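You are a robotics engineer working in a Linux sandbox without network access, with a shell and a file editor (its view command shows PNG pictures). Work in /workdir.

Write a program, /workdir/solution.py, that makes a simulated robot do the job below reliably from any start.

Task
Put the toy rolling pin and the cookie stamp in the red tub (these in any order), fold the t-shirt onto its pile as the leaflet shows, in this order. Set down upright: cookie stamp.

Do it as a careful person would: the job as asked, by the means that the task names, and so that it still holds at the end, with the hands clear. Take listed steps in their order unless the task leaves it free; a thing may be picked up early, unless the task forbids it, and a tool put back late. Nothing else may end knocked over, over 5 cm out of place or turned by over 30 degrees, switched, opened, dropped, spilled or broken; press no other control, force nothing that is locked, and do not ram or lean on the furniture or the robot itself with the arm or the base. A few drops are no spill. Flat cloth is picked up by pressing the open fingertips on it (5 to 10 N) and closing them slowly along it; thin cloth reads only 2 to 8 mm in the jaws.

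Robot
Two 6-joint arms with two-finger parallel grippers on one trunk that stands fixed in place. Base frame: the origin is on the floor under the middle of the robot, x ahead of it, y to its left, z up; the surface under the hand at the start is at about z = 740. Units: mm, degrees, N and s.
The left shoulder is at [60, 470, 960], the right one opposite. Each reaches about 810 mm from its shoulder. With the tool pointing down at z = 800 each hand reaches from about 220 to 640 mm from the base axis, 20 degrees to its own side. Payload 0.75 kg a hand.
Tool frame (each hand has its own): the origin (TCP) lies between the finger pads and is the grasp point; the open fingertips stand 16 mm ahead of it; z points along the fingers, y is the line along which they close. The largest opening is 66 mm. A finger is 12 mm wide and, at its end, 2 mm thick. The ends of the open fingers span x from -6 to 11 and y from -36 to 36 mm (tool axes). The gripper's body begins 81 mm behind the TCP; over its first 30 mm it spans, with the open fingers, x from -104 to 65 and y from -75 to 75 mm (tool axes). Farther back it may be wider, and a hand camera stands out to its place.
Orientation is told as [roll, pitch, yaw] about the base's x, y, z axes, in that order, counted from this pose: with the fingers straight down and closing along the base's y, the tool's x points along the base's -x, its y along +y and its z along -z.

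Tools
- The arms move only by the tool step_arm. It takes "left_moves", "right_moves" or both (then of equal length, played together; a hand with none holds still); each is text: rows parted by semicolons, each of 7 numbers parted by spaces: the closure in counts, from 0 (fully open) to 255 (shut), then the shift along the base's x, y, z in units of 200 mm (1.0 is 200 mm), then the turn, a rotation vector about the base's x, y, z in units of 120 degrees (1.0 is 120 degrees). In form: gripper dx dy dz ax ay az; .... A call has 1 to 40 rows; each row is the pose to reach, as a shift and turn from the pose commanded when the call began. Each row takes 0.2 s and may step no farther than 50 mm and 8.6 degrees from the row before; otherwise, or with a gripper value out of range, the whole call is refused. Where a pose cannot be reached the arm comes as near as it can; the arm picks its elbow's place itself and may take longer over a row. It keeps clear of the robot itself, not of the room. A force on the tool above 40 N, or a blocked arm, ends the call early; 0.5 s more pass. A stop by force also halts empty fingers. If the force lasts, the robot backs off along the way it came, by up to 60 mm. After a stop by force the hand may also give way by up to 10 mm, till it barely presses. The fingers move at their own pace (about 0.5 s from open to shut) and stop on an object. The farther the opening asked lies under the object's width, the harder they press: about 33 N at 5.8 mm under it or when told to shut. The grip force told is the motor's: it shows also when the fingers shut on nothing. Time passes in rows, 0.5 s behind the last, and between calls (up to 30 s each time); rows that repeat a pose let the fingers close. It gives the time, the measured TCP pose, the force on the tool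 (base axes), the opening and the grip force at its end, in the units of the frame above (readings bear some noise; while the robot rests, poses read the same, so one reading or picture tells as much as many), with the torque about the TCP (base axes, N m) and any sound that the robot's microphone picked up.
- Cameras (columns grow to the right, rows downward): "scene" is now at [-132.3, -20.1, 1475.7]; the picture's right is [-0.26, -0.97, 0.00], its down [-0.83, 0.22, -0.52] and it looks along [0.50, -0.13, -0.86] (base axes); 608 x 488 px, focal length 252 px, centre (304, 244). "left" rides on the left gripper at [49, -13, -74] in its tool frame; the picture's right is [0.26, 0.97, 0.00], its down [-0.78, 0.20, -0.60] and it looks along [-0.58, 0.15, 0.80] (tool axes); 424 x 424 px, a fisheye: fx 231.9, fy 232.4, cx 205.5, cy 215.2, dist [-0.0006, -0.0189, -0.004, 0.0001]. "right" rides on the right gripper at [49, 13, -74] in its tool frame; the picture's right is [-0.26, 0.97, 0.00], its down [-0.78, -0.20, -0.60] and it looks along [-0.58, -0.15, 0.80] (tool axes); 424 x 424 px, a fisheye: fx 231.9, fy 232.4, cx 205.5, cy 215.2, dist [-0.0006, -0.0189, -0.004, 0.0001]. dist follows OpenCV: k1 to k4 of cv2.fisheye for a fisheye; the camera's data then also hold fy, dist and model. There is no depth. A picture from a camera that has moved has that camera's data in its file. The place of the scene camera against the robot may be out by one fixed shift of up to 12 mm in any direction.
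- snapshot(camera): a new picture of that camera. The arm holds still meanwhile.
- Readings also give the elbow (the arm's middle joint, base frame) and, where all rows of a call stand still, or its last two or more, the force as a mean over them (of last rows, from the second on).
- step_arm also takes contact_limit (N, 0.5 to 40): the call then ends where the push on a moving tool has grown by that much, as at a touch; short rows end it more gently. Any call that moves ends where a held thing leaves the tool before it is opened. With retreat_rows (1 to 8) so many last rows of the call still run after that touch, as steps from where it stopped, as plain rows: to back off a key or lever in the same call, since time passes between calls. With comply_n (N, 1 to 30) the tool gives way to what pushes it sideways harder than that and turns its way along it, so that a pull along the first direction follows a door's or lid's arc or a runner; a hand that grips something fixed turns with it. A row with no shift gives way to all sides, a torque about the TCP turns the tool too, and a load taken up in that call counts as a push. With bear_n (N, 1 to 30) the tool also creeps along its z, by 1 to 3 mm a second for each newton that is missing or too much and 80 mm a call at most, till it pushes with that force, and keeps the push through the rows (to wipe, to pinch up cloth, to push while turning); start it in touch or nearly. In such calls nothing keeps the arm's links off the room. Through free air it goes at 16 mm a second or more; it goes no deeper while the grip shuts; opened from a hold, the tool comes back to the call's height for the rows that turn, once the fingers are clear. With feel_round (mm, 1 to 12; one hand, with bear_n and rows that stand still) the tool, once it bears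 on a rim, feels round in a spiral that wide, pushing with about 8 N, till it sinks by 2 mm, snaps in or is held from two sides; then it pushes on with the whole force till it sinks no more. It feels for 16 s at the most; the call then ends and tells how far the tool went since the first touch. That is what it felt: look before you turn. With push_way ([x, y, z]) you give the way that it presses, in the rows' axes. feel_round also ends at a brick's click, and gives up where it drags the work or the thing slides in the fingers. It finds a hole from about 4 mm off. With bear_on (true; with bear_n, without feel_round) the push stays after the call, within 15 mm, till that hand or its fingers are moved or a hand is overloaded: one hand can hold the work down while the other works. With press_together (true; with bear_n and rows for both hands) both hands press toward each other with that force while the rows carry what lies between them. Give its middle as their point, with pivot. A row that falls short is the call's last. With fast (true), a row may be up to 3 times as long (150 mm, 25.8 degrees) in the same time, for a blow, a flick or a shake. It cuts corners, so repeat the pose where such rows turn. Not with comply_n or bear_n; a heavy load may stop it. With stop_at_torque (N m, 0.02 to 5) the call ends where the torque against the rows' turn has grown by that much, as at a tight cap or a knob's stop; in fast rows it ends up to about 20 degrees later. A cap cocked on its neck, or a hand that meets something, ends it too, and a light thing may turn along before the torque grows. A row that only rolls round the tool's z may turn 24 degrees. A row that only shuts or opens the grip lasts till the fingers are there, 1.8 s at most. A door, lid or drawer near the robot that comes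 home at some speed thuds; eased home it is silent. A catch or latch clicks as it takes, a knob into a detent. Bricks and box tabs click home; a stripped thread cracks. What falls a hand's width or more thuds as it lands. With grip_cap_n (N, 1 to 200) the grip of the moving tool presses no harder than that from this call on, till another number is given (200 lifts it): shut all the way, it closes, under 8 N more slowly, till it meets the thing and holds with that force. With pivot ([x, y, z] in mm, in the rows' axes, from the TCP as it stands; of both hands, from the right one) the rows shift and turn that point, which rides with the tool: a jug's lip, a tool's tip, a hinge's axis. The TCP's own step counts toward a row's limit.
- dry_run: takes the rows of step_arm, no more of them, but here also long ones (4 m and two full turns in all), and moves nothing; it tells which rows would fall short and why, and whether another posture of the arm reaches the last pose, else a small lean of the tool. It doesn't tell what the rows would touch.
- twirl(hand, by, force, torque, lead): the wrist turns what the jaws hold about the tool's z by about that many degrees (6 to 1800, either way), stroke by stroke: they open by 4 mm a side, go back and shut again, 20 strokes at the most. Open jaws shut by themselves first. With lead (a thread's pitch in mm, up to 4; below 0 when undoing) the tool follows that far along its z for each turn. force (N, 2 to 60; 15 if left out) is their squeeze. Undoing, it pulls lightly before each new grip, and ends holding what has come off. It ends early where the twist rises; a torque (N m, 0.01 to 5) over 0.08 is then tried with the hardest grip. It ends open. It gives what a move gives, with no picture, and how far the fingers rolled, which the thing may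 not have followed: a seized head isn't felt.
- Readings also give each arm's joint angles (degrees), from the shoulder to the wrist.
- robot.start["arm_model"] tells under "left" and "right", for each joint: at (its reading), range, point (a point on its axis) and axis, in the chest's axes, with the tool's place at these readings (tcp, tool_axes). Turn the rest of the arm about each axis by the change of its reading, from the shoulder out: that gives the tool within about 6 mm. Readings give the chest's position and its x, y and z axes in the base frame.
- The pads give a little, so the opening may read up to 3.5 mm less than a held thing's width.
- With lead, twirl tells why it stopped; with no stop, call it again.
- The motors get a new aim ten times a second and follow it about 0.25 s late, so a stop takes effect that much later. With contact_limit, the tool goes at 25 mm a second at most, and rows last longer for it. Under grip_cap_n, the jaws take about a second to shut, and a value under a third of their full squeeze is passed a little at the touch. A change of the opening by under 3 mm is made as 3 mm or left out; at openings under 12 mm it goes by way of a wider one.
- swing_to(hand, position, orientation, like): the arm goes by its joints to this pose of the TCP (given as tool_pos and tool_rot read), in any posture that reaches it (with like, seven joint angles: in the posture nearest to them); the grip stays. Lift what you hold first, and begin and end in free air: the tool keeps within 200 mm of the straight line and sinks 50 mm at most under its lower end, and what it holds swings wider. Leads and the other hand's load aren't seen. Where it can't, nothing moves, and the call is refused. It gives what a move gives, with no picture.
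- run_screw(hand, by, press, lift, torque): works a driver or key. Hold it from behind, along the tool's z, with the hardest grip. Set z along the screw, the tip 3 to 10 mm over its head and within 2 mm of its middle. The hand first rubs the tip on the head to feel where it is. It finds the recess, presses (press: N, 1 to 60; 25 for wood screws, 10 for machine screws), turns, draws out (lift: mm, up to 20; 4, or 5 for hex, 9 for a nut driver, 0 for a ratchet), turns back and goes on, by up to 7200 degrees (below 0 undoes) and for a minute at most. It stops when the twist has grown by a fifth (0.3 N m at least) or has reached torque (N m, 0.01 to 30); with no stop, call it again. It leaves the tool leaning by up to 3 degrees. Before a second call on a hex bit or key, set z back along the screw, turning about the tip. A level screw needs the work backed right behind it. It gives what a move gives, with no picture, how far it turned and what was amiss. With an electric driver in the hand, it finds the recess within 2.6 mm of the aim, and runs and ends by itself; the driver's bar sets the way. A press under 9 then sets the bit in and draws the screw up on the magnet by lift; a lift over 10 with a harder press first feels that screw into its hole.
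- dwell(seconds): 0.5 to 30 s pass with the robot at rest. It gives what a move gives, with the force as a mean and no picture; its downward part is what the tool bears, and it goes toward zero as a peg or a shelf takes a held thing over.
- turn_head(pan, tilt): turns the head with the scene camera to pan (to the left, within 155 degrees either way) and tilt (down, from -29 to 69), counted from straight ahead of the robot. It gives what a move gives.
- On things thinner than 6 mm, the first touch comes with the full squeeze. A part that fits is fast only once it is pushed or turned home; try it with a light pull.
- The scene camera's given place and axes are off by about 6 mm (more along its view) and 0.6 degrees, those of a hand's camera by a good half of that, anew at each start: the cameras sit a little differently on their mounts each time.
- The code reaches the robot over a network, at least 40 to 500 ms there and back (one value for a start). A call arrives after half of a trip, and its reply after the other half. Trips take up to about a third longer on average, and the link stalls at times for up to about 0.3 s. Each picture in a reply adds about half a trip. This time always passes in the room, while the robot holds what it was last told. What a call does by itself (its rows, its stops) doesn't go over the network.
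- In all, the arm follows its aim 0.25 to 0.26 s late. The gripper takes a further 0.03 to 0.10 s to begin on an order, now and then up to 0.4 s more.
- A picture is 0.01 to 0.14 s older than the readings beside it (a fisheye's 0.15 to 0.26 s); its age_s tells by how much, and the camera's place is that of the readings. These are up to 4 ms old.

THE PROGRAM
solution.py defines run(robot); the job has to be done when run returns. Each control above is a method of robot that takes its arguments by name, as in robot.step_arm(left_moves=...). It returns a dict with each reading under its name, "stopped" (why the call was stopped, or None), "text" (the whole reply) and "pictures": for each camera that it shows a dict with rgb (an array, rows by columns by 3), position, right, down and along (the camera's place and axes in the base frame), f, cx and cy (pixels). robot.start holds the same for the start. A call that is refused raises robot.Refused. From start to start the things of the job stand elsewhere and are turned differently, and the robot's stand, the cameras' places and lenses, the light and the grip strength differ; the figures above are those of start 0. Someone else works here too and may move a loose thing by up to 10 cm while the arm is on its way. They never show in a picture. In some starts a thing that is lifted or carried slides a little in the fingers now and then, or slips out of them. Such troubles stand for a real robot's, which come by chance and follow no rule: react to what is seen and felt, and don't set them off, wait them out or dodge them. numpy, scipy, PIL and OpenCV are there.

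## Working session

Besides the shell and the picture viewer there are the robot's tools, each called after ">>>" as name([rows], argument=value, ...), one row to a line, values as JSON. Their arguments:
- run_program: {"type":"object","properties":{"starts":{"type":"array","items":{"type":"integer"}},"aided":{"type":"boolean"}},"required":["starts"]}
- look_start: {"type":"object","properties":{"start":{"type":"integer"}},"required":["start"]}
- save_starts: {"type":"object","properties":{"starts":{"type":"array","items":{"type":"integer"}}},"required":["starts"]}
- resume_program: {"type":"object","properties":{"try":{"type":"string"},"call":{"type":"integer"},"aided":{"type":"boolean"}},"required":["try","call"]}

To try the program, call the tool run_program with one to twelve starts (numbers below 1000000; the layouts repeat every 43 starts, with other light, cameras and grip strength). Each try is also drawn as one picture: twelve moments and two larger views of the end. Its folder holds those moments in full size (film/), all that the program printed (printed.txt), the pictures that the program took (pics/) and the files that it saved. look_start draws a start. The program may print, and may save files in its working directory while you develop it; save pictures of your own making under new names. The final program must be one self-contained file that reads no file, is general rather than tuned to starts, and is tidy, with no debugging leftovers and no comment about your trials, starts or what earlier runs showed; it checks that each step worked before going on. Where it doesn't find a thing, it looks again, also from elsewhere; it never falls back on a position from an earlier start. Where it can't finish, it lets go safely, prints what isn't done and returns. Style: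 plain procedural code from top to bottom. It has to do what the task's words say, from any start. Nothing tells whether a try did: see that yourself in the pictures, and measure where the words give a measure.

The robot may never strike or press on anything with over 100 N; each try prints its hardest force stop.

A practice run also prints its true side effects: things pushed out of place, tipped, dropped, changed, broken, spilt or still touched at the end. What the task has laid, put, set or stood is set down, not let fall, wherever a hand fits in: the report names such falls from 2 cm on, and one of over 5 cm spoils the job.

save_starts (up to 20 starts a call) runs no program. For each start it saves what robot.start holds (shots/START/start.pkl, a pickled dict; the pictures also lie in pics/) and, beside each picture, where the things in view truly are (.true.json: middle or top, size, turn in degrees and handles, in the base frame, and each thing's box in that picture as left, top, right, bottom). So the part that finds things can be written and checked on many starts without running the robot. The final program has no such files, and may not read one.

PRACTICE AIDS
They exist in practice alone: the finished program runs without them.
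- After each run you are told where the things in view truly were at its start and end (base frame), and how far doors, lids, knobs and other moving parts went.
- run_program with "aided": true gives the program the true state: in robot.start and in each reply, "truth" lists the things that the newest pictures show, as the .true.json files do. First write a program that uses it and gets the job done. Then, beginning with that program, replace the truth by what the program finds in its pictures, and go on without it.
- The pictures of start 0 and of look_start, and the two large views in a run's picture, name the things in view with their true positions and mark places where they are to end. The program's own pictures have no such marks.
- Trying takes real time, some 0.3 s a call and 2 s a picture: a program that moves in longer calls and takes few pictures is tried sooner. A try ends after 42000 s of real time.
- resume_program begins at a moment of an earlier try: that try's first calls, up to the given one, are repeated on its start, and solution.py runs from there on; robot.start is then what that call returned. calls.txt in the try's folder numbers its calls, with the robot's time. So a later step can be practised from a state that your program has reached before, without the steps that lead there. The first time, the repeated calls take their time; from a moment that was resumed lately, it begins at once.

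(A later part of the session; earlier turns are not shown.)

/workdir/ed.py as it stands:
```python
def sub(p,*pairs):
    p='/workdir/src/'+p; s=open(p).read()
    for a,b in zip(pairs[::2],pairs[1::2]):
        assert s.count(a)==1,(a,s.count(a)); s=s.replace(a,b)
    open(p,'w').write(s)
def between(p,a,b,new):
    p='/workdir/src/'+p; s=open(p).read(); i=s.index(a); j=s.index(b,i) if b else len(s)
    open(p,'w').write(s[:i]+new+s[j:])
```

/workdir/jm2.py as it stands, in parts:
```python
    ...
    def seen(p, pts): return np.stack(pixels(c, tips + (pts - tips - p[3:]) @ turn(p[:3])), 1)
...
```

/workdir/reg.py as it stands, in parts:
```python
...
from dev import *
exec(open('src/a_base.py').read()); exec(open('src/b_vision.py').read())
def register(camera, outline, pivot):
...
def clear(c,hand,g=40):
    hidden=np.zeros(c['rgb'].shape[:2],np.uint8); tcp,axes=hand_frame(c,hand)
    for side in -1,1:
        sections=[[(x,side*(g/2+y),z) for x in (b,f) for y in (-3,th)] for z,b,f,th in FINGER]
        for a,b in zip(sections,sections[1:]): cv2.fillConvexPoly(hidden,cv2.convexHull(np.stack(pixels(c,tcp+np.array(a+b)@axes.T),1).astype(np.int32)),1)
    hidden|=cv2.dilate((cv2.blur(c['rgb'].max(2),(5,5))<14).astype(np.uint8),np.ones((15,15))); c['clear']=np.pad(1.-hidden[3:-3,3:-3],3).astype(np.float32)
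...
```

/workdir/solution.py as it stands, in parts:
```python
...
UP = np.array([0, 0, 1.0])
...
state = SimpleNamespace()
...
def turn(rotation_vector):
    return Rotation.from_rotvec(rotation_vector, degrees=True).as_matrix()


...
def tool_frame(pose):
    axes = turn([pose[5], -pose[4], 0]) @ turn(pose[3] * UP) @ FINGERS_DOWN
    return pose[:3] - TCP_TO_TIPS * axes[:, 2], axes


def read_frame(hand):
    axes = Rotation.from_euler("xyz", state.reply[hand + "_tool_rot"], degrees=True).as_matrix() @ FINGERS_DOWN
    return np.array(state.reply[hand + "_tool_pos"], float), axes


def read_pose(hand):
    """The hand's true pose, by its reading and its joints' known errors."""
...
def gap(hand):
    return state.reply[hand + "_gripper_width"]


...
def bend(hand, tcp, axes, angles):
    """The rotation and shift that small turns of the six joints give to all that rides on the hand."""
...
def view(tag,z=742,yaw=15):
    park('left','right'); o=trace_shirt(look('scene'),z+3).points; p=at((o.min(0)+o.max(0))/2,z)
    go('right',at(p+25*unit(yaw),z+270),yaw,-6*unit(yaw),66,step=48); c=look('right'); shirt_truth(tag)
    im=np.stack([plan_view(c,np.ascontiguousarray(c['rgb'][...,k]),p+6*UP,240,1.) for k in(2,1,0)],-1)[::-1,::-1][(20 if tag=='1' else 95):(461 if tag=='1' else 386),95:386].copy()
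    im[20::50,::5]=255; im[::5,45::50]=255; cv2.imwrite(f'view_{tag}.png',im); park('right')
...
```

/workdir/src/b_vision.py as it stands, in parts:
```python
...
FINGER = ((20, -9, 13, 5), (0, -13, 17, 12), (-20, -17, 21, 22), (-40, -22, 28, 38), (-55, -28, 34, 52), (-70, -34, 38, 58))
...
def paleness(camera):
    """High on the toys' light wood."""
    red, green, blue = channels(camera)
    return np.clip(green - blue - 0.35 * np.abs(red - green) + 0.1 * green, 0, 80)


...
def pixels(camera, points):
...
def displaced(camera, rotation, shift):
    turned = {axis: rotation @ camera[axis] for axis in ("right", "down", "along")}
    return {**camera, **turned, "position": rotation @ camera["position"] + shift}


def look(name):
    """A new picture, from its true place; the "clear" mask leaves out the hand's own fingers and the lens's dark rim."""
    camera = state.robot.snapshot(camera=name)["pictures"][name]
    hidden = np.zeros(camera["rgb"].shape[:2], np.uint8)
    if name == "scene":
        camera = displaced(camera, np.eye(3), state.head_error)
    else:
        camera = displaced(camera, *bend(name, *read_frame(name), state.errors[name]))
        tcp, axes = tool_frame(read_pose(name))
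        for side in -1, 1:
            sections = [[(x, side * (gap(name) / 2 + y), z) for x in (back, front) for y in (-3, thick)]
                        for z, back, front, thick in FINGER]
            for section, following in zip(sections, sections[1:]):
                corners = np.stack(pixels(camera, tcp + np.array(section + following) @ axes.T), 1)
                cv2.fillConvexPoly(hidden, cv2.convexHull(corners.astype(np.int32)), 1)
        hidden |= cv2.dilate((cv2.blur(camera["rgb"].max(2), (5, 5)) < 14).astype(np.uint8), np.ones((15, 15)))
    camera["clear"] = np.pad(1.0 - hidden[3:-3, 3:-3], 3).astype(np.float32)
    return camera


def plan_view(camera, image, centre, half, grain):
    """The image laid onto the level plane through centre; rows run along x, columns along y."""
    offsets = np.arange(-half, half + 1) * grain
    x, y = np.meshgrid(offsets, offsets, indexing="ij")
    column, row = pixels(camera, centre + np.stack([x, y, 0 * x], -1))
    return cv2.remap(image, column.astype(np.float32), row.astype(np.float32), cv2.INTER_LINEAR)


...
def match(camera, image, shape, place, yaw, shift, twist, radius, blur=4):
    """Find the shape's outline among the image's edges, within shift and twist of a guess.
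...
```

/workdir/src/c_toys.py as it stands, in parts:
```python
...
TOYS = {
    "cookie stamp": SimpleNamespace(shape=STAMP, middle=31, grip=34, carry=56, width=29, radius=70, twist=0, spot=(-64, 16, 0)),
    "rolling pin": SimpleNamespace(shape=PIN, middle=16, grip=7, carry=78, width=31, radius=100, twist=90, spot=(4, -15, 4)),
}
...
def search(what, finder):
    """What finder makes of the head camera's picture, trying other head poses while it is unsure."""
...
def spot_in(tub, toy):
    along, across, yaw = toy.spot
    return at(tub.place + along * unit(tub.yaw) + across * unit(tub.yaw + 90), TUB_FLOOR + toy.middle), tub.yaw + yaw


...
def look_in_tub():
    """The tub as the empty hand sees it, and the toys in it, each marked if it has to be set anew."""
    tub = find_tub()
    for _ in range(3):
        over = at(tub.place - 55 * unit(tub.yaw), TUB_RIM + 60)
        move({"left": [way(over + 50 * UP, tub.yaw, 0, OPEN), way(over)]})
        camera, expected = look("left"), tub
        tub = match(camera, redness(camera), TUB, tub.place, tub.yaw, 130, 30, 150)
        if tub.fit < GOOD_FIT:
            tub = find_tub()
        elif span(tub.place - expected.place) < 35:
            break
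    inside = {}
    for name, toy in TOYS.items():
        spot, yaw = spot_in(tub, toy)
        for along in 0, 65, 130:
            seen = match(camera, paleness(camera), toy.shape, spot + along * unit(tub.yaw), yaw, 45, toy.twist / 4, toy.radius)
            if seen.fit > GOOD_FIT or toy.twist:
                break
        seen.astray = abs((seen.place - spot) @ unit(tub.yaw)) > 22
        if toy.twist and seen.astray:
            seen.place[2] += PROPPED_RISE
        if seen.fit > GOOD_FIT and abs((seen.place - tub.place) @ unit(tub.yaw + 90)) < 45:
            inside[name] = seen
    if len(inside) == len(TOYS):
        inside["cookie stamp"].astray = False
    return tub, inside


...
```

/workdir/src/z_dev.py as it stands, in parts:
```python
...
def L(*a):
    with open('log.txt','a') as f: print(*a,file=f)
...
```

```bash
cd /workdir && for d in runs/049_* runs/047_*; do echo -n "${d#runs/}: "; awk '/ B /{f=1} f&&/N steer/' $d/log.txt | sed -E 's/.*steer \[([-0-9]+),([-0-9]+),[0-9]+\] (-?[0-9]+) \[([-0-9]+),([-0-9]+),[0-9]+\] (-?[0-9]+).*/\1 \2 \3 \4 \5 \6/' | awk '{printf "(%d,%d,%d) ", $1-$4,$2-$5,$3-$6}'; echo; grep -hE ' P (home|back)' $d/log.txt | cut -c1-60 | tr '\n' ' '; echo; done
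```

```text
049_start12: (-80,352,12) (-51,253,5) (-30,152,1) (-17,68,-2) (-11,28,1) (-7,0,0) 
  P home 76 [463,-579,750] 3 [458,-587,770] 6   P back 141 [457,-584,750] 5 [452,-584,770] 5 
049_start16: (6,306,47) (30,204,28) (26,101,11) (11,46,6) (-2,9,-1) 
  P home 80 [385,-547,750] -30 [383,-550,770] -28   P back 140 [382,-552,750] -29 [382,-545,770] -29 
049_start17: (-49,361,24) (-20,267,15) (-7,167,8) (-4,73,2) (-1,35,0) (-3,6,-1) 
  P home 76 [428,-623,750] -8 [423,-627,770] -6   P back 141 [426,-627,750] -5 [422,-622,770] -5 
049_start19: (-17,309,-8) (-12,207,-20) (-7,110,-19) (-8,52,-23) (2,16,-7) (3,11,-7) (4,11,-4) 
  P home 76 [386,-541,750] 21 [384,-552,770] 23   P back 156 [391,-543,750] 21 [386,-546,770] 21 
049_start2: (-52,210,12) (-24,113,2) (-16,51,-2) (-8,12,-1) (-7,6,-3) 
  P home 70 [431,-455,750] 3 [426,-462,770] 5   P back 125 [429,-455,750] 4 [422,-455,770] 4 
049_start23: (7,239,11) (20,141,-4) (14,66,-16) (7,36,-16) (7,12,-4) (7,8,-2) 
  P home 70 [368,-476,750] 5 [363,-485,770] 7   P back 130 [376,-479,750] 4 [371,-478,770] 4 
049_start24: (-14,305,20) (-2,201,12) (0,97,4) (-2,44,1) (-3,5,0) 
  P home 80 [403,-539,750] -5 [398,-544,770] -2   P back 140 [403,-542,750] -4 [397,-539,770] -3 
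049_start4: (-10,335,24) (7,231,15) (7,127,8) (3,54,3) (1,7,1) 
  P home 79 [403,-606,750] -8 [398,-610,770] -5   P back 144 [405,-609,750] -8 [401,-606,770] -6 
049_start5: (-111,322,10) (-80,218,5) (-53,116,3) (-31,57,13) (-9,15,8) (-4,7,3) 
  P home 84 [497,-546,750] 5 [491,-555,770] 7   P back 159 [496,-554,750] 12 [490,-555,770] 11 
049_start7: (-40,292,44) (-2,201,26) (13,105,13) (12,51,8) (2,15,0) (-2,6,-1) 
  P home 74 [425,-535,750] -25 [422,-537,770] -22   P back 139 [428,-537,750] -22 [425,-535,770] -23 
047_start0: (-48,315,0) (-30,219,-2) (-13,123,-4) (-6,59,-10) (4,10,-1) (6,3,-1) 
  P home 76 [429,-565,750] 13 [425,-575,770] 16   P back 136 [433,-567,750] 13 [429,-567,770] 14 
047_start1: (-10,216,10) (-11,119,2) (-3,57,0) (-2,11,0) (-1,9,-1) 
  P home 78 [388,-447,750] 7 [383,-456,770] 9   P back 131 [387,-443,750] 5 [381,-444,770] 6 
047_start11: 

047_start13: (-31,331,14) (-12,239,8) (-1,146,3) (4,77,-1) (2,48,-5) (2,24,-1) (2,17,-1) 
  P home 80 [405,-593,750] -1 [399,-598,770] 2   P back 150 [408,-585,750] 1 [403,-581,770] 2 
047_start21: (-113,338,40) (-73,244,40) (-31,149,37) (-3,64,30) (2,25,16) (1,0,5) 
  P home 80 [498,-588,750] -25 [495,-591,770] -22   P back 150 [501,-601,750] -16 [499,-595,770] -16 
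047_start26: (-27,239,27) (-5,148,14) (-1,71,5) (0,42,3) (-1,13,-1) (-2,11,-1) (-3,10,-2) 
  P home 76 [408,-452,750] -12 [403,-456,770] -9   P back 141 [408,-454,750] -9 [404,-449,770] -9 
047_start3: (-83,264,39) (-48,173,32) (-20,90,28) (-10,53,33) (0,12,12) (-1,9,9) 
  P home 80 [472,-515,750] -21 [469,-518,770] -18   P back 145 [475,-517,750] -8 [470,-512,770] -9 
047_start9: (10,171,25) (24,79,8) (20,34,-7) (12,3,-4) 
  P home 74 [368,-416,750] -9 [363,-420,770] -7   P back 119 [378,-426,750] -13 [377,-421,770] -11 
```

```bash
cd /workdir && for d in runs/049_* runs/047_* runs/048_*; do echo -n "${d#runs/}: "; grep -E '^  M[0-9]+ #[0-9]+ look_in_tub' $d/log.txt | sed -E 's/.*#([0-9]+) look_in_tub\S* \[[-0-9]+,[-0-9]+,([0-9]+)\].* fit (\S+)/\1 \2 \3/' | awk '{if($1!=p)printf " | "; p=$1; printf "%s%s ", ($2>780?"T":($2>770?"s":"p")), substr($3,length($3)>4?1:2)}'; echo; done; for d in runs/049_* runs/047_*; do grep -E '^  M[0-9]+ #[0-9]+ (pick|set_in|hover|.*set_in)' $d/log.txt | sed -E 's/.*#[0-9]+ (\S+) .* fit (\S+)/\1 \2/; s/<\S+//' | tr '\n' ' '; echo; done
```

```text
049_start12:  | T.94 s.21 s.28 s.31 p.19  | T.91 s.84 p.24  | T.89 s.76 p.88 
049_start16:  | T.93 s.18 s.57 s.19 p.46  | T.91 s.81 p.27  | T.91 s.61 p.82 
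049_start17:  | T.94 s.18 s.29 s.18 p.08  | T.93 s.86 p.30  | T.93 s.70 p.78 
049_start19:  | T.89 s.03 s.12 s.18 p.16  | T.86 s.90 p.31  | T.85 s.72 p.85 
049_start2:  | T.84 s.25 s.28 s.19 p.06  | T.88 s.84 p.29  | T.85 s.84 p.89 
049_start23:  | T.72 s.13 s.30 s.19 p.18  | T.84 s.85 p.28  | T.87 s.69 p.80 
049_start24:  | T.68 s.22 s.31 s.25 p.05  | T.67 s.87 p.28  | T.67 s.31 s.60 p.79 
049_start4:  | T.87 s.24 s.12 s.16 p.03  | T.89 s.84 p.27  | T.86 s.67 p.77 
049_start5:  | T.90 s.22 s.29 s.19 p.04  | T.89 s.85 p.28  | T.87 s.75 p.84 
049_start7:  | T.94 s.19 s.31 s.18 p.18  | T.91 s.88 p.28  | T.92 s.77 p.85 
047_start0:  | T.92 s.22 s.14 s.17 p.08  | T.92 s.82 p.28  | T.92 s.76 p.83 
047_start1:  | T.86 s.18 s.31 s.18 p.20  | T.86 s.84 p.23  | T.87 s.70 p.82 
047_start11:  | T.91 s.27 s.12 s-0.06 p.11  | T.89 s.84 p.30  | T.85 s.45 s.52 s.33 p.76 
047_start13:  | T.92 s.13 s.22 s.33 p.07  | T.88 s.78 p.22  | T.86 s.69 p.83 
047_start21:  | T.94 s.27 s.31 s-0.03 p.08  | T.92 s.88 p.28  | T.91 s.78 p.87 
047_start26:  | T.92 s.25 s.14 s.18 p.18  | T.91 s.81 p.28  | T.91 s.75 p.83 
047_start3:  | T.92 s.16 s.23 s.32 p.02  | T.94 s.83 p.25  | T.92 s.74 p.84 
047_start9:  | T.91 s.27 s.14 s.22 p.26  | T.90 s.88 p.28  | T.89 s.71 p.80 
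048_start11:  | T.82 s.44 s.52 s.36 p.75  | T.86 s.71 p.79 
pick 0.87  0.91  0.91 pick 0.86  0.78  0.78 hover 0.92 hover 0.92 hover 0.94 hover 0.89 hover 0.85 
pick 0.78  0.92  0.92 pick 0.74  0.82  0.79 hover 0.93 hover 0.93 hover 0.93 hover 0.86 hover 0.77 
pick 0.84  0.87  0.87 pick 0.87  0.77  0.77 hover 0.93 hover 0.91 hover 0.94 hover 0.74 hover 0.77 
pick 0.83  0.84  0.84 pick 0.88  0.79  0.79 hover 0.90 hover 0.93 hover 0.94 hover 0.72 hover 0.64 
pick 0.86  0.89  0.89 pick 0.88  0.77  0.77 hover 0.93 hover 0.95 hover 0.77 hover 0.74 
pick 0.83  0.84  0.84 pick 0.80  0.77  0.75 hover 0.94 hover 0.92 hover 0.77 hover 0.73 
pick 0.87  0.84  0.84 pick 0.82  0.71  0.70 hover 0.92 hover 0.94 hover 0.94 hover 0.68 hover 0.75 
pick 0.82  0.91  0.91 pick 0.82  0.77  0.74 hover 0.93 hover 0.93 hover 0.94 hover 0.76 hover 0.70 
pick 0.88  0.89  0.89 pick 0.87  0.76  0.74 hover 0.92 hover 0.91 hover 0.94 hover 0.90 hover 0.78 
pick 0.83  0.93  0.93 pick 0.88  0.78  0.80 hover 0.94 hover 0.95 hover 0.89 hover 0.87 
pick 0.82  0.91  0.91 pick 0.87  0.76  0.76 hover 0.93 hover 0.91 hover 0.94 hover 0.79 hover 0.80 
pick 0.82  0.93  0.93 pick 0.72  0.80  0.78 hover 0.93 hover 0.95 hover 0.90 hover 0.82 
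pick 0.81  0.93  0.93 pick 0.84 
pick 0.77  0.82  0.82 pick 0.84  0.76  0.76 hover 0.92 hover 0.91 hover 0.90 hover 0.78 hover 0.83 
pick 0.87  0.88  0.88 pick 0.89  0.79  0.79 hover 0.93 hover 0.91 hover 0.94 hover 0.87 hover 0.65 
pick 0.84  0.94  0.94 pick 0.80  0.78  0.77 hover 0.91 hover 0.93 hover 0.94 hover 0.83 hover 0.76 
pick 0.80  0.94  0.94 pick 0.84  0.82  0.82 hover 0.93 hover 0.91 hover 0.95 hover 0.90 hover 0.67 
pick 0.86  0.92  0.92 pick 0.82  0.82  0.83 hover 0.94 hover 0.95 hover 0.84 hover 0.68 
```

```bash
cd /workdir && cat > mt.py <<'E'
import sys,cv2,re,numpy as np
rows=[]
for d in sys.argv[1:]:
    im=cv2.imread(f'runs/{d}/matches.png'); L=[l for l in open(f'runs/{d}/log.txt') if re.match(r'  M\d+ #\d+ look_in_tub',l)]
    last=L[-1].split()[1]; ms=[int(l.split()[0][1:]) for l in L if l.split()[1]==last]
    t=[im[(m-1)//9*201:(m-1)//9*201+201,(m-1)%9*201:(m-1)%9*201+201] for m in ms]; t+= [t[0]*0]*(5-len(t)); rows.append(np.hstack(t))
cv2.imwrite('v/a.png',np.vstack(rows))
E
python3 mt.py 049_start16 049_start24 049_start4 047_start11; ls runs/049_start16/pics | head -40; ls runs/049_start16
```

```text
000_left.json
000_left.png
000_right.json
000_right.png
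000_scene.json
000_scene.png
002_scene.json
002_scene.png
004_left.json
004_left.png
007_left.json
007_left.png
011_right.json
011_right.png
013_right.json
013_right.png
017_scene.json
017_scene.png
019_left.json
019_left.png
022_scene.json
022_scene.png
024_left.json
024_left.png
029_left.json
029_left.png
036_scene.json
036_scene.png
038_left.json
038_left.png
041_scene.json
041_scene.png
043_left.json
043_left.png
049_left.json
049_left.png
055_scene.json
055_scene.png
057_left.json
057_left.png
calls.txt
film
film.png
log.txt
matches.png
pics
printed.txt
solution.py
view_1.png
view_4.png
```

View /workdir/v/a.png

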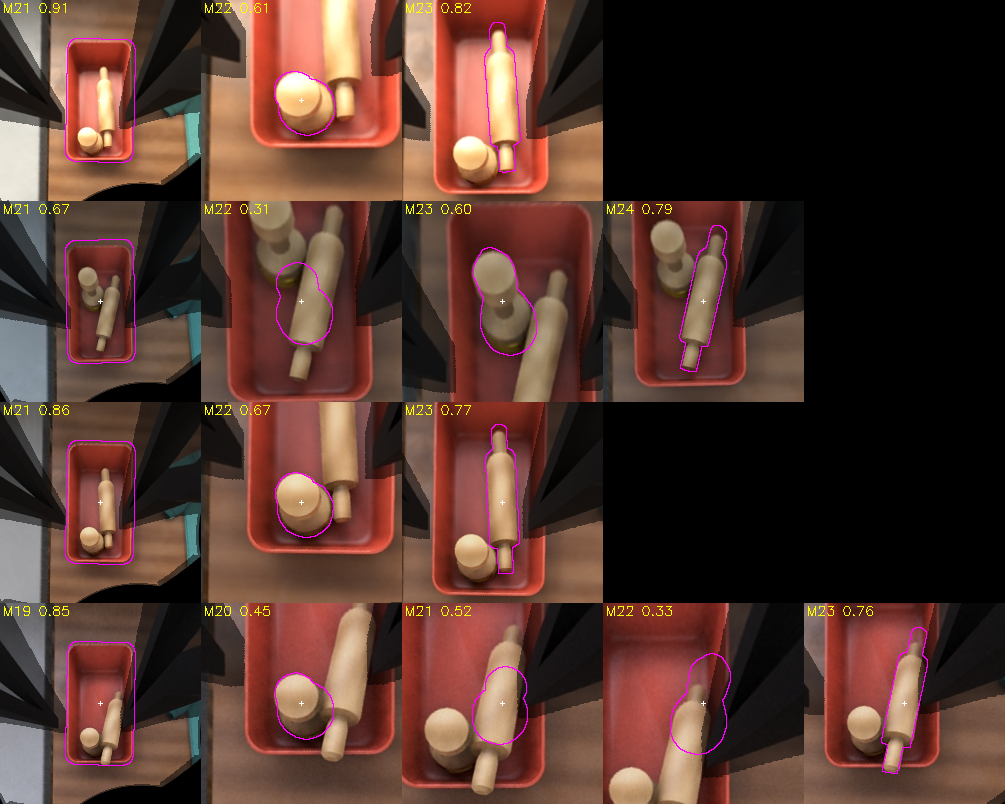

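```bash
cd /workdir && cp -r src src_049 && cat > e1.py <<'E'
from ed import *
sub('b_vision.py',
'''def look(name):
''','''def hide(camera, solid):
    """Leave what lies behind this convex solid out of the camera's clear view."""
    corners = np.stack(pixels(camera, solid), 1).astype(np.int32)
    cv2.fillConvexPoly(camera["clear"], cv2.convexHull(corners), 0)


def look(name):
''')
between('b_vision.py','''    hidden = np.zeros(camera["rgb"].shape[:2], np.uint8)''','''

def plan_view''','''    clear = np.pad(np.ones_like(camera["rgb"][3:-3, 3:-3, 0], np.float32), 3)
    if name == "scene":
        return displaced({**camera, "clear": clear}, np.eye(3), state.head_error)
    clear *= cv2.erode((cv2.blur(camera["rgb"].max(2), (5, 5)) >= 14).astype(np.uint8), np.ones((15, 15)))
    camera = displaced({**camera, "clear": clear}, *bend(name, *read_frame(name), state.errors[name]))
    tcp, axes = tool_frame(read_pose(name))
    for side in -1, 1:
        sections = [[(x, side * (gap(name) / 2 + y), z) for x in (back, front) for y in (-3, thick)]
                    for z, back, front, thick in FINGER]
        for section, following in zip(sections, sections[1:]):
            hide(camera, tcp + np.array(section + following) @ axes.T)
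    return camera
''')
sub('c_toys.py','''    for name, toy in TOYS.items():
        spot, yaw = spot_in(tub, toy)
''','''    for name, toy in reversed(TOYS.items()):
        spot, yaw = spot_in(tub, toy)
''','''            inside[name] = seen
''','''            inside[name] = seen
            for part in toy.shape:
                hide(camera, seen.place + 1.05 * part @ turn(seen.yaw * UP).T)
''')
E
python3 e1.py && ./mk.sh final && cat > t_in.py <<'E'
import sys,glob,re,json,numpy as np,cv2
from types import SimpleNamespace as NS
from scipy.spatial.transform import Rotation
import solution as S
M=np.array([[0.26,0.97,0],[-0.78,0.20,-0.60],[-0.58,0.15,0.80]]); U,_,V=np.linalg.svd(M); M=U@V
def load(d,n,e):
    c=json.load(open(f'{d}/pics/{n:03d}_left.json')); c={k:np.array(v) if isinstance(v,list) else v for k,v in c.items()}; c['rgb']=cv2.imread(f'{d}/pics/{n:03d}_left.png')[...,::-1].copy()
    R=np.stack([c['right'],c['down'],c['along']],1)@M; tcp=c['position']-R@[49,-13,-74]
    S.state.reply={'left_tool_pos':tcp,'left_tool_rot':Rotation.from_matrix(R@S.FINGERS_DOWN).as_euler('xyz',degrees=True),'left_gripper_width':66}
    S.state.errors={'left':e[:6]}; S.state.robot=NS(snapshot=lambda camera:{'pictures':{'left':c}})
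S.move=lambda *a,**k:True
_m=S.match; F=[]
def match(*a,**k): m=_m(*a,**k); F.append(('T' if a[2] is S.TUB else 'p' if a[2] is S.PIN else 's')+('%.2f'%m.fit)[-3:]); return m
S.match=match
for d in sorted(glob.glob('runs/04[79]_*')):
    T=open(d+'/log.txt').read(); e=np.array(json.loads(re.search(r'  E (\S+)',T)[1])); print(d[5:],end=' ')
    for n,x,y,a in re.findall(r'#(\d+) look_in_tub\S* \[(-?\d+),(-?\d+),785\] (-?\d+)',T):
        ns=sorted(int(f.split('/')[-1][:3]) for f in glob.glob(d+'/pics/*_left.png')); n=min(ns,key=lambda k:abs(k-int(n)))
        load(d,n,e); S.find_tub=lambda:NS(place=np.array([float(x),float(y),785]),yaw=float(a)); F.clear(); t,i=S.look_in_tub(); print('|',' '.join(F),''.join(k[0] for k in i),end=' ')
    print()
E
cat runs/049_start16/pics/057_left.json | tr -d ' \n'; echo; python3 t_in.py
```

```text
{"position":[349.6,135.4,936.3],"right":[-0.2987,0.9544,-0.0076],"down":[0.7727,0.2465,0.585],"along":[0.5602,0.1689,-0.811],"f":231.9,"cx":205.5,"cy":215.2,"fy":232.4,"dist":[-0.0006,-0.0189,-0.004,0.0001],"model":"fisheye","age_s":0.185}
047_start0 | T.94 p.08 s.22 s.10 s.17  | T.77 p.40 s.51 s.48 s.25  | T.80 p.00 s.13 s.19 s.00  
047_start1 | T.87 p.20 s.18 s.32 s.18  | T.79 p.46 s.52 s.50 s.10  | T.62 p.37 s.59 s.43 s.49  
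047_start11 | T.90 p.10 s.28 s.11 s.06  | T.81 p.33 s.44 s.43 s.06  | T.46 T.46 T.46 p.36 s.57 s.84 c 
047_start13 | T.92 p.07 s.12 s.21 s.32  | T.58 T.58 T.58 p.35 s.43 s.43 s.09  | T.00 T.00 T.00 p.42 s.58 s.51 s.16  
047_start21 | T.94 p.09 s.27 s.32 s.04  | T.74 p.29 s.45 s.45 s.24  | T.89 p.12 s.28 s.00 s.00  
047_start26 | T.93 p.19 s.24 s.13 s.18  | T.80 p.41 s.49 s.47 s.14  | T.61 p.37 s.60 c 
047_start3 | T.92 p.02 s.17 s.18 s.34  | T.80 p.43 s.50 s.45 s.14  | T.00 T.00 T.00 p.41 s.67 c 
047_start9 | T.91 p.17 s.29 s.17 s.21  | T.81 p.31 s.44 s.43 s.13  | T.68 p.34 s.52 s.49 s.33  
049_start12 | T.94 p.14 s.23 s.28 s.31  | T.76 p.34 s.50 s.46 s.41  | T.91 p.56 s.60 c 
049_start16 | T.93 p.46 s.22 s.57 s.19  | T.76 p.38 s.52 s.52 s.12  | T.00 T.00 T.00 p.44 s.50 s.36 s.14  
049_start17 | T.95 p.14 s.18 s.30 s.19  | T.69 p.26 s.51 s.48 s.29  | T.60 T.00 T.60 p.00 s.68  
049_start19 | T.90 p.12 s.03 s.12 s.30  | T.65 p.32 s.44 s.40 s.45  | T.88 p.05 s.25 s.00 s.00  
049_start2 | T.85 p.08 s.28 s.28 s.20  | T.77 p.37 s.45 s.44 s.04  | T.63 p.39 s.50 s.45 s.26  
049_start23 | T.72 p.19 s.13 s.29 s.19  | T.70 p.44 s.52 s.50 s.13  | T.70 T.70 p.51 s.20 s.54 s.53  
049_start24 | T.67 p.06 s.16 s.32 s.26  | T.70 p.34 s.45 s.43 s.07  | T.58 T.58 T.58 p.60 s.48 s.50 s.38  
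049_start4 | T.89 p.12 s.27 s.11 s.17  | T.74 p.30 s.45 s.45 s.09  | T.69 T.69 p.31 s.57 s.62  
049_start5 | T.90 p.08 s.23 s.29 s.19  | T.75 p.37 s.43 s.45 s.28  | T.00 T.00 T.00 p.00 s.41 s.00 s.00  
049_start7 | T.95 p.18 s.18 s.32 s.18  | T.81 p.32 s.41 s.34 s.09  | T.68 p.51 s.62 c 
```

```bash
cd /workdir && grep -E 'look_in_tub' runs/049_start16/log.txt | cut -c1-110; ls runs/049_start16/pics/*left.png | xargs -n1 basename | tr '\n' ' '; sed -n 1,62p runs/049_start16/calls.txt | cut -c1-60 | grep -n snap
```

```text
#15 30 [27] look_in_tub<put_toys_in_tub l [400,161,845,0,0,0] e [-2,-1,-2] F [1,-1,3] w 66.0 q [42,28,0,89,1,6
  M3 #16 look_in_tub<put_toys_in_tub [453,157,785] -1 d [-2,-4] fit 0.93
  M4 #16 look_in_tub<put_toys_in_tub [337,221,775] -1 d [-52,47] fit 0.18
  M5 #16 look_in_tub<put_toys_in_tub [457,152,775] -1 d [3,-21] fit 0.57
  M6 #16 look_in_tub<put_toys_in_tub [539,224,775] -1 d [20,52] fit 0.19
  M7 #16 look_in_tub<put_toys_in_tub [437,154,760] 2 d [-20,12] fit 0.46
#30 55 [53] look_in_tub<put_toys_in_tub l [400,161,845,0,0,0] e [-1,1,0] F [0,-1,3] w 66.0 q [42,28,0,89,1,63,
  M13 #31 look_in_tub<put_toys_in_tub [453,155,785] -1 d [-2,-6] fit 0.91
  M14 #31 look_in_tub<put_toys_in_tub [388,177,775] -1 d [-1,4] fit 0.81
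  M15 #31 look_in_tub<put_toys_in_tub [428,170,760] -23 d [-28,30] fit 0.27
#45 81 [80] look_in_tub<put_toys_in_tub l [400,153,845,1,0,0] e [-4,1,0] F [1,-1,3] w 65.8 q [43,28,0,88,1,64,
  M21 #46 look_in_tub<put_toys_in_tub [453,148,785] -1 d [-2,-6] fit 0.91
  M22 #46 look_in_tub<put_toys_in_tub [388,170,775] -1 d [-1,5] fit 0.61
  M23 #46 look_in_tub<put_toys_in_tub [457,139,760] 4 d [1,6] fit 0.82
000_left.png 004_left.png 007_left.png 019_left.png 024_left.png 029_left.png 038_left.png 043_left.png 049_left.png 057_left.png 062_left.png 070_left.png 131_left.png 2:2 3.0 s snapshot
4:4 7.0 s snapshot
6:6 10.5 s snapshot
9:9 17.4 s snapshot
11:11 21.6 s snapshot
14:14 27.0 s snapshot
16:16 30.3 s snapshot
18:18 33.4 s snapshot
20:20 37.0 s snapshot
24:24 43.0 s snapshot
29:29 51.6 s snapshot
31:31 54.9 s snapshot
33:33 57.8 s snapshot
35:35 61.9 s snapshot
39:39 68.9 s snapshot
44:44 78.1 s snapshot
46:46 81.4 s snapshot
48:48 84.9 s snapshot
50:50 89.1 s snapshot
54:54 96.8 s snapshot
56:56 100.9 s snapshot
60:60 106.5 s snapshot
62:62 110.8 s snapshot
```

```bash
cd /workdir && diff -r src_049 src
```

```text
diff -r src_049/b_vision.py src/b_vision.py
74a75,80
> def hide(camera, solid):
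>     """Leave what lies behind this convex solid out of the camera's clear view."""
>     corners = np.stack(pixels(camera, solid), 1).astype(np.int32)
>     cv2.fillConvexPoly(camera["clear"], cv2.convexHull(corners), 0)
> 
> 
78c84
<     hidden = np.zeros(camera["rgb"].shape[:2], np.uint8)
---
>     clear = np.pad(np.ones_like(camera["rgb"][3:-3, 3:-3, 0], np.float32), 3)
80,91c86,94
<         camera = displaced(camera, np.eye(3), state.head_error)
<     else:
<         camera = displaced(camera, *bend(name, *read_frame(name), state.errors[name]))
<         tcp, axes = tool_frame(read_pose(name))
<         for side in -1, 1:
<             sections = [[(x, side * (gap(name) / 2 + y), z) for x in (back, front) for y in (-3, thick)]
<                         for z, back, front, thick in FINGER]
<             for section, following in zip(sections, sections[1:]):
<                 corners = np.stack(pixels(camera, tcp + np.array(section + following) @ axes.T), 1)
<                 cv2.fillConvexPoly(hidden, cv2.convexHull(corners.astype(np.int32)), 1)
<         hidden |= cv2.dilate((cv2.blur(camera["rgb"].max(2), (5, 5)) < 14).astype(np.uint8), np.ones((15, 15)))
<     camera["clear"] = np.pad(1.0 - hidden[3:-3, 3:-3], 3).astype(np.float32)
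---
>         return displaced({**camera, "clear": clear}, np.eye(3), state.head_error)
>     clear *= cv2.erode((cv2.blur(camera["rgb"].max(2), (5, 5)) >= 14).astype(np.uint8), np.ones((15, 15)))
>     camera = displaced({**camera, "clear": clear}, *bend(name, *read_frame(name), state.errors[name]))
>     tcp, axes = tool_frame(read_pose(name))
>     for side in -1, 1:
>         sections = [[(x, side * (gap(name) / 2 + y), z) for x in (back, front) for y in (-3, thick)]
>                     for z, back, front, thick in FINGER]
>         for section, following in zip(sections, sections[1:]):
>             hide(camera, tcp + np.array(section + following) @ axes.T)
diff -r src_049/c_toys.py src/c_toys.py
115c115
<     for name, toy in TOYS.items():
---
>     for name, toy in reversed(TOYS.items()):
125a126,127
>             for part in toy.shape:
>                 hide(camera, seen.place + 1.05 * part @ turn(seen.yaw * UP).T)
```

```bash
cd /workdir && python3 - <<'E'
s=open('t_in.py').read()
a=s.index("        ns=sorted"); b=s.index("        load(d")
s=s[:a]+"        ns=sorted(int(f.split('/')[-1][:3]) for f in glob.glob(d+'/pics/*.png') if '/000_' not in f); cs=[int(l.split()[0]) for l in open(d+'/calls.txt') if 'snapshot' in l]; n=ns[cs.index(int(n))]\n"+s[b:]
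open('t_in.py','w').write(s)
E
python3 t_in.py
```

```text
047_start0 | T.94 p.08 s.22 s.10 s.17  | T.92 p.28 s.82 c | T.92 p.83 s.84 rc 
047_start1 | T.87 p.20 s.18 s.32 s.18  | T.87 p.23 s.84 c | T.89 p.83 s.84 rc 
047_start11 | T.90 p.10 s.28 s.11 s.06  | T.89 p.30 s.85 c | T.85 p.75 s.79 rc 
047_start13 | T.92 p.07 s.12 s.21 s.32  | T.88 p.22 s.78 c | T.86 p.82 s.81 rc 
047_start21 | T.94 p.09 s.27 s.32 s.04  | T.92 p.27 s.88 c | T.91 p.87 s.87 rc 
047_start26 | T.93 p.19 s.24 s.13 s.18  | T.91 p.27 s.80 c | T.91 p.83 s.82 rc 
047_start3 | T.92 p.02 s.17 s.18 s.34  | T.93 p.25 s.83 c | T.92 p.82 s.83 rc 
047_start9 | T.91 p.17 s.29 s.17 s.21  | T.89 p.27 s.87 c | T.89 p.80 s.87 rc 
049_start12 | T.94 p.14 s.23 s.28 s.31  | T.91 p.24 s.84 c | T.90 p.88 s.83 rc 
049_start16 | T.93 p.46 s.22 s.57 s.19  | T.92 p.26 s.81 c | T.91 p.82 s.81 rc 
049_start17 | T.95 p.14 s.18 s.30 s.19  | T.93 p.30 s.87 c | T.92 p.78 s.86 rc 
049_start19 | T.90 p.12 s.03 s.12 s.30  | T.86 p.29 s.90 c | T.86 p.85 s.86 rc 
049_start2 | T.85 p.08 s.28 s.28 s.20  | T.88 p.29 s.85 c | T.85 p.89 s.84 rc 
049_start23 | T.72 p.19 s.13 s.29 s.19  | T.85 p.28 s.84 c | T.87 p.81 s.84 rc 
049_start24 | T.67 p.06 s.16 s.32 s.26  | T.68 p.29 s.87 c | T.66 p.79 s.17 s.90 rc 
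049_start4 | T.89 p.12 s.27 s.11 s.17  | T.89 p.28 s.85 c | T.87 p.77 s.83 rc 
049_start5 | T.90 p.08 s.23 s.29 s.19  | T.89 p.27 s.86 c | T.88 p.85 s.84 rc 
049_start7 | T.95 p.18 s.18 s.32 s.18  | T.91 p.28 s.88 c | T.92 p.85 s.87 rc 
```

```bash
cd /workdir && python3 - <<'E'
import cv2,numpy as np,solution as S
im=cv2.imread('runs/049_start16/matches.png'); a=im[:201,2*201:7*201]
p=cv2.imread('runs/049_start16/pics/019_left.png'); pl=S.paleness({'rgb':p[...,::-1]}); q=cv2.imread('runs/049_start16/pics/057_left.png'); ql=S.paleness({'rgb':q[...,::-1]})
b=np.hstack([cv2.resize(x,(251,251)) for x in(p,cv2.cvtColor((pl*3).astype(np.uint8),cv2.COLOR_GRAY2BGR),q,cv2.cvtColor((ql*3).astype(np.uint8),cv2.COLOR_GRAY2BGR))]); b=np.pad(b,((0,0),(0,1),(0,0)))
cv2.imwrite('v/a.png',np.vstack([a,b]))
E
```

```text
(no output)
```

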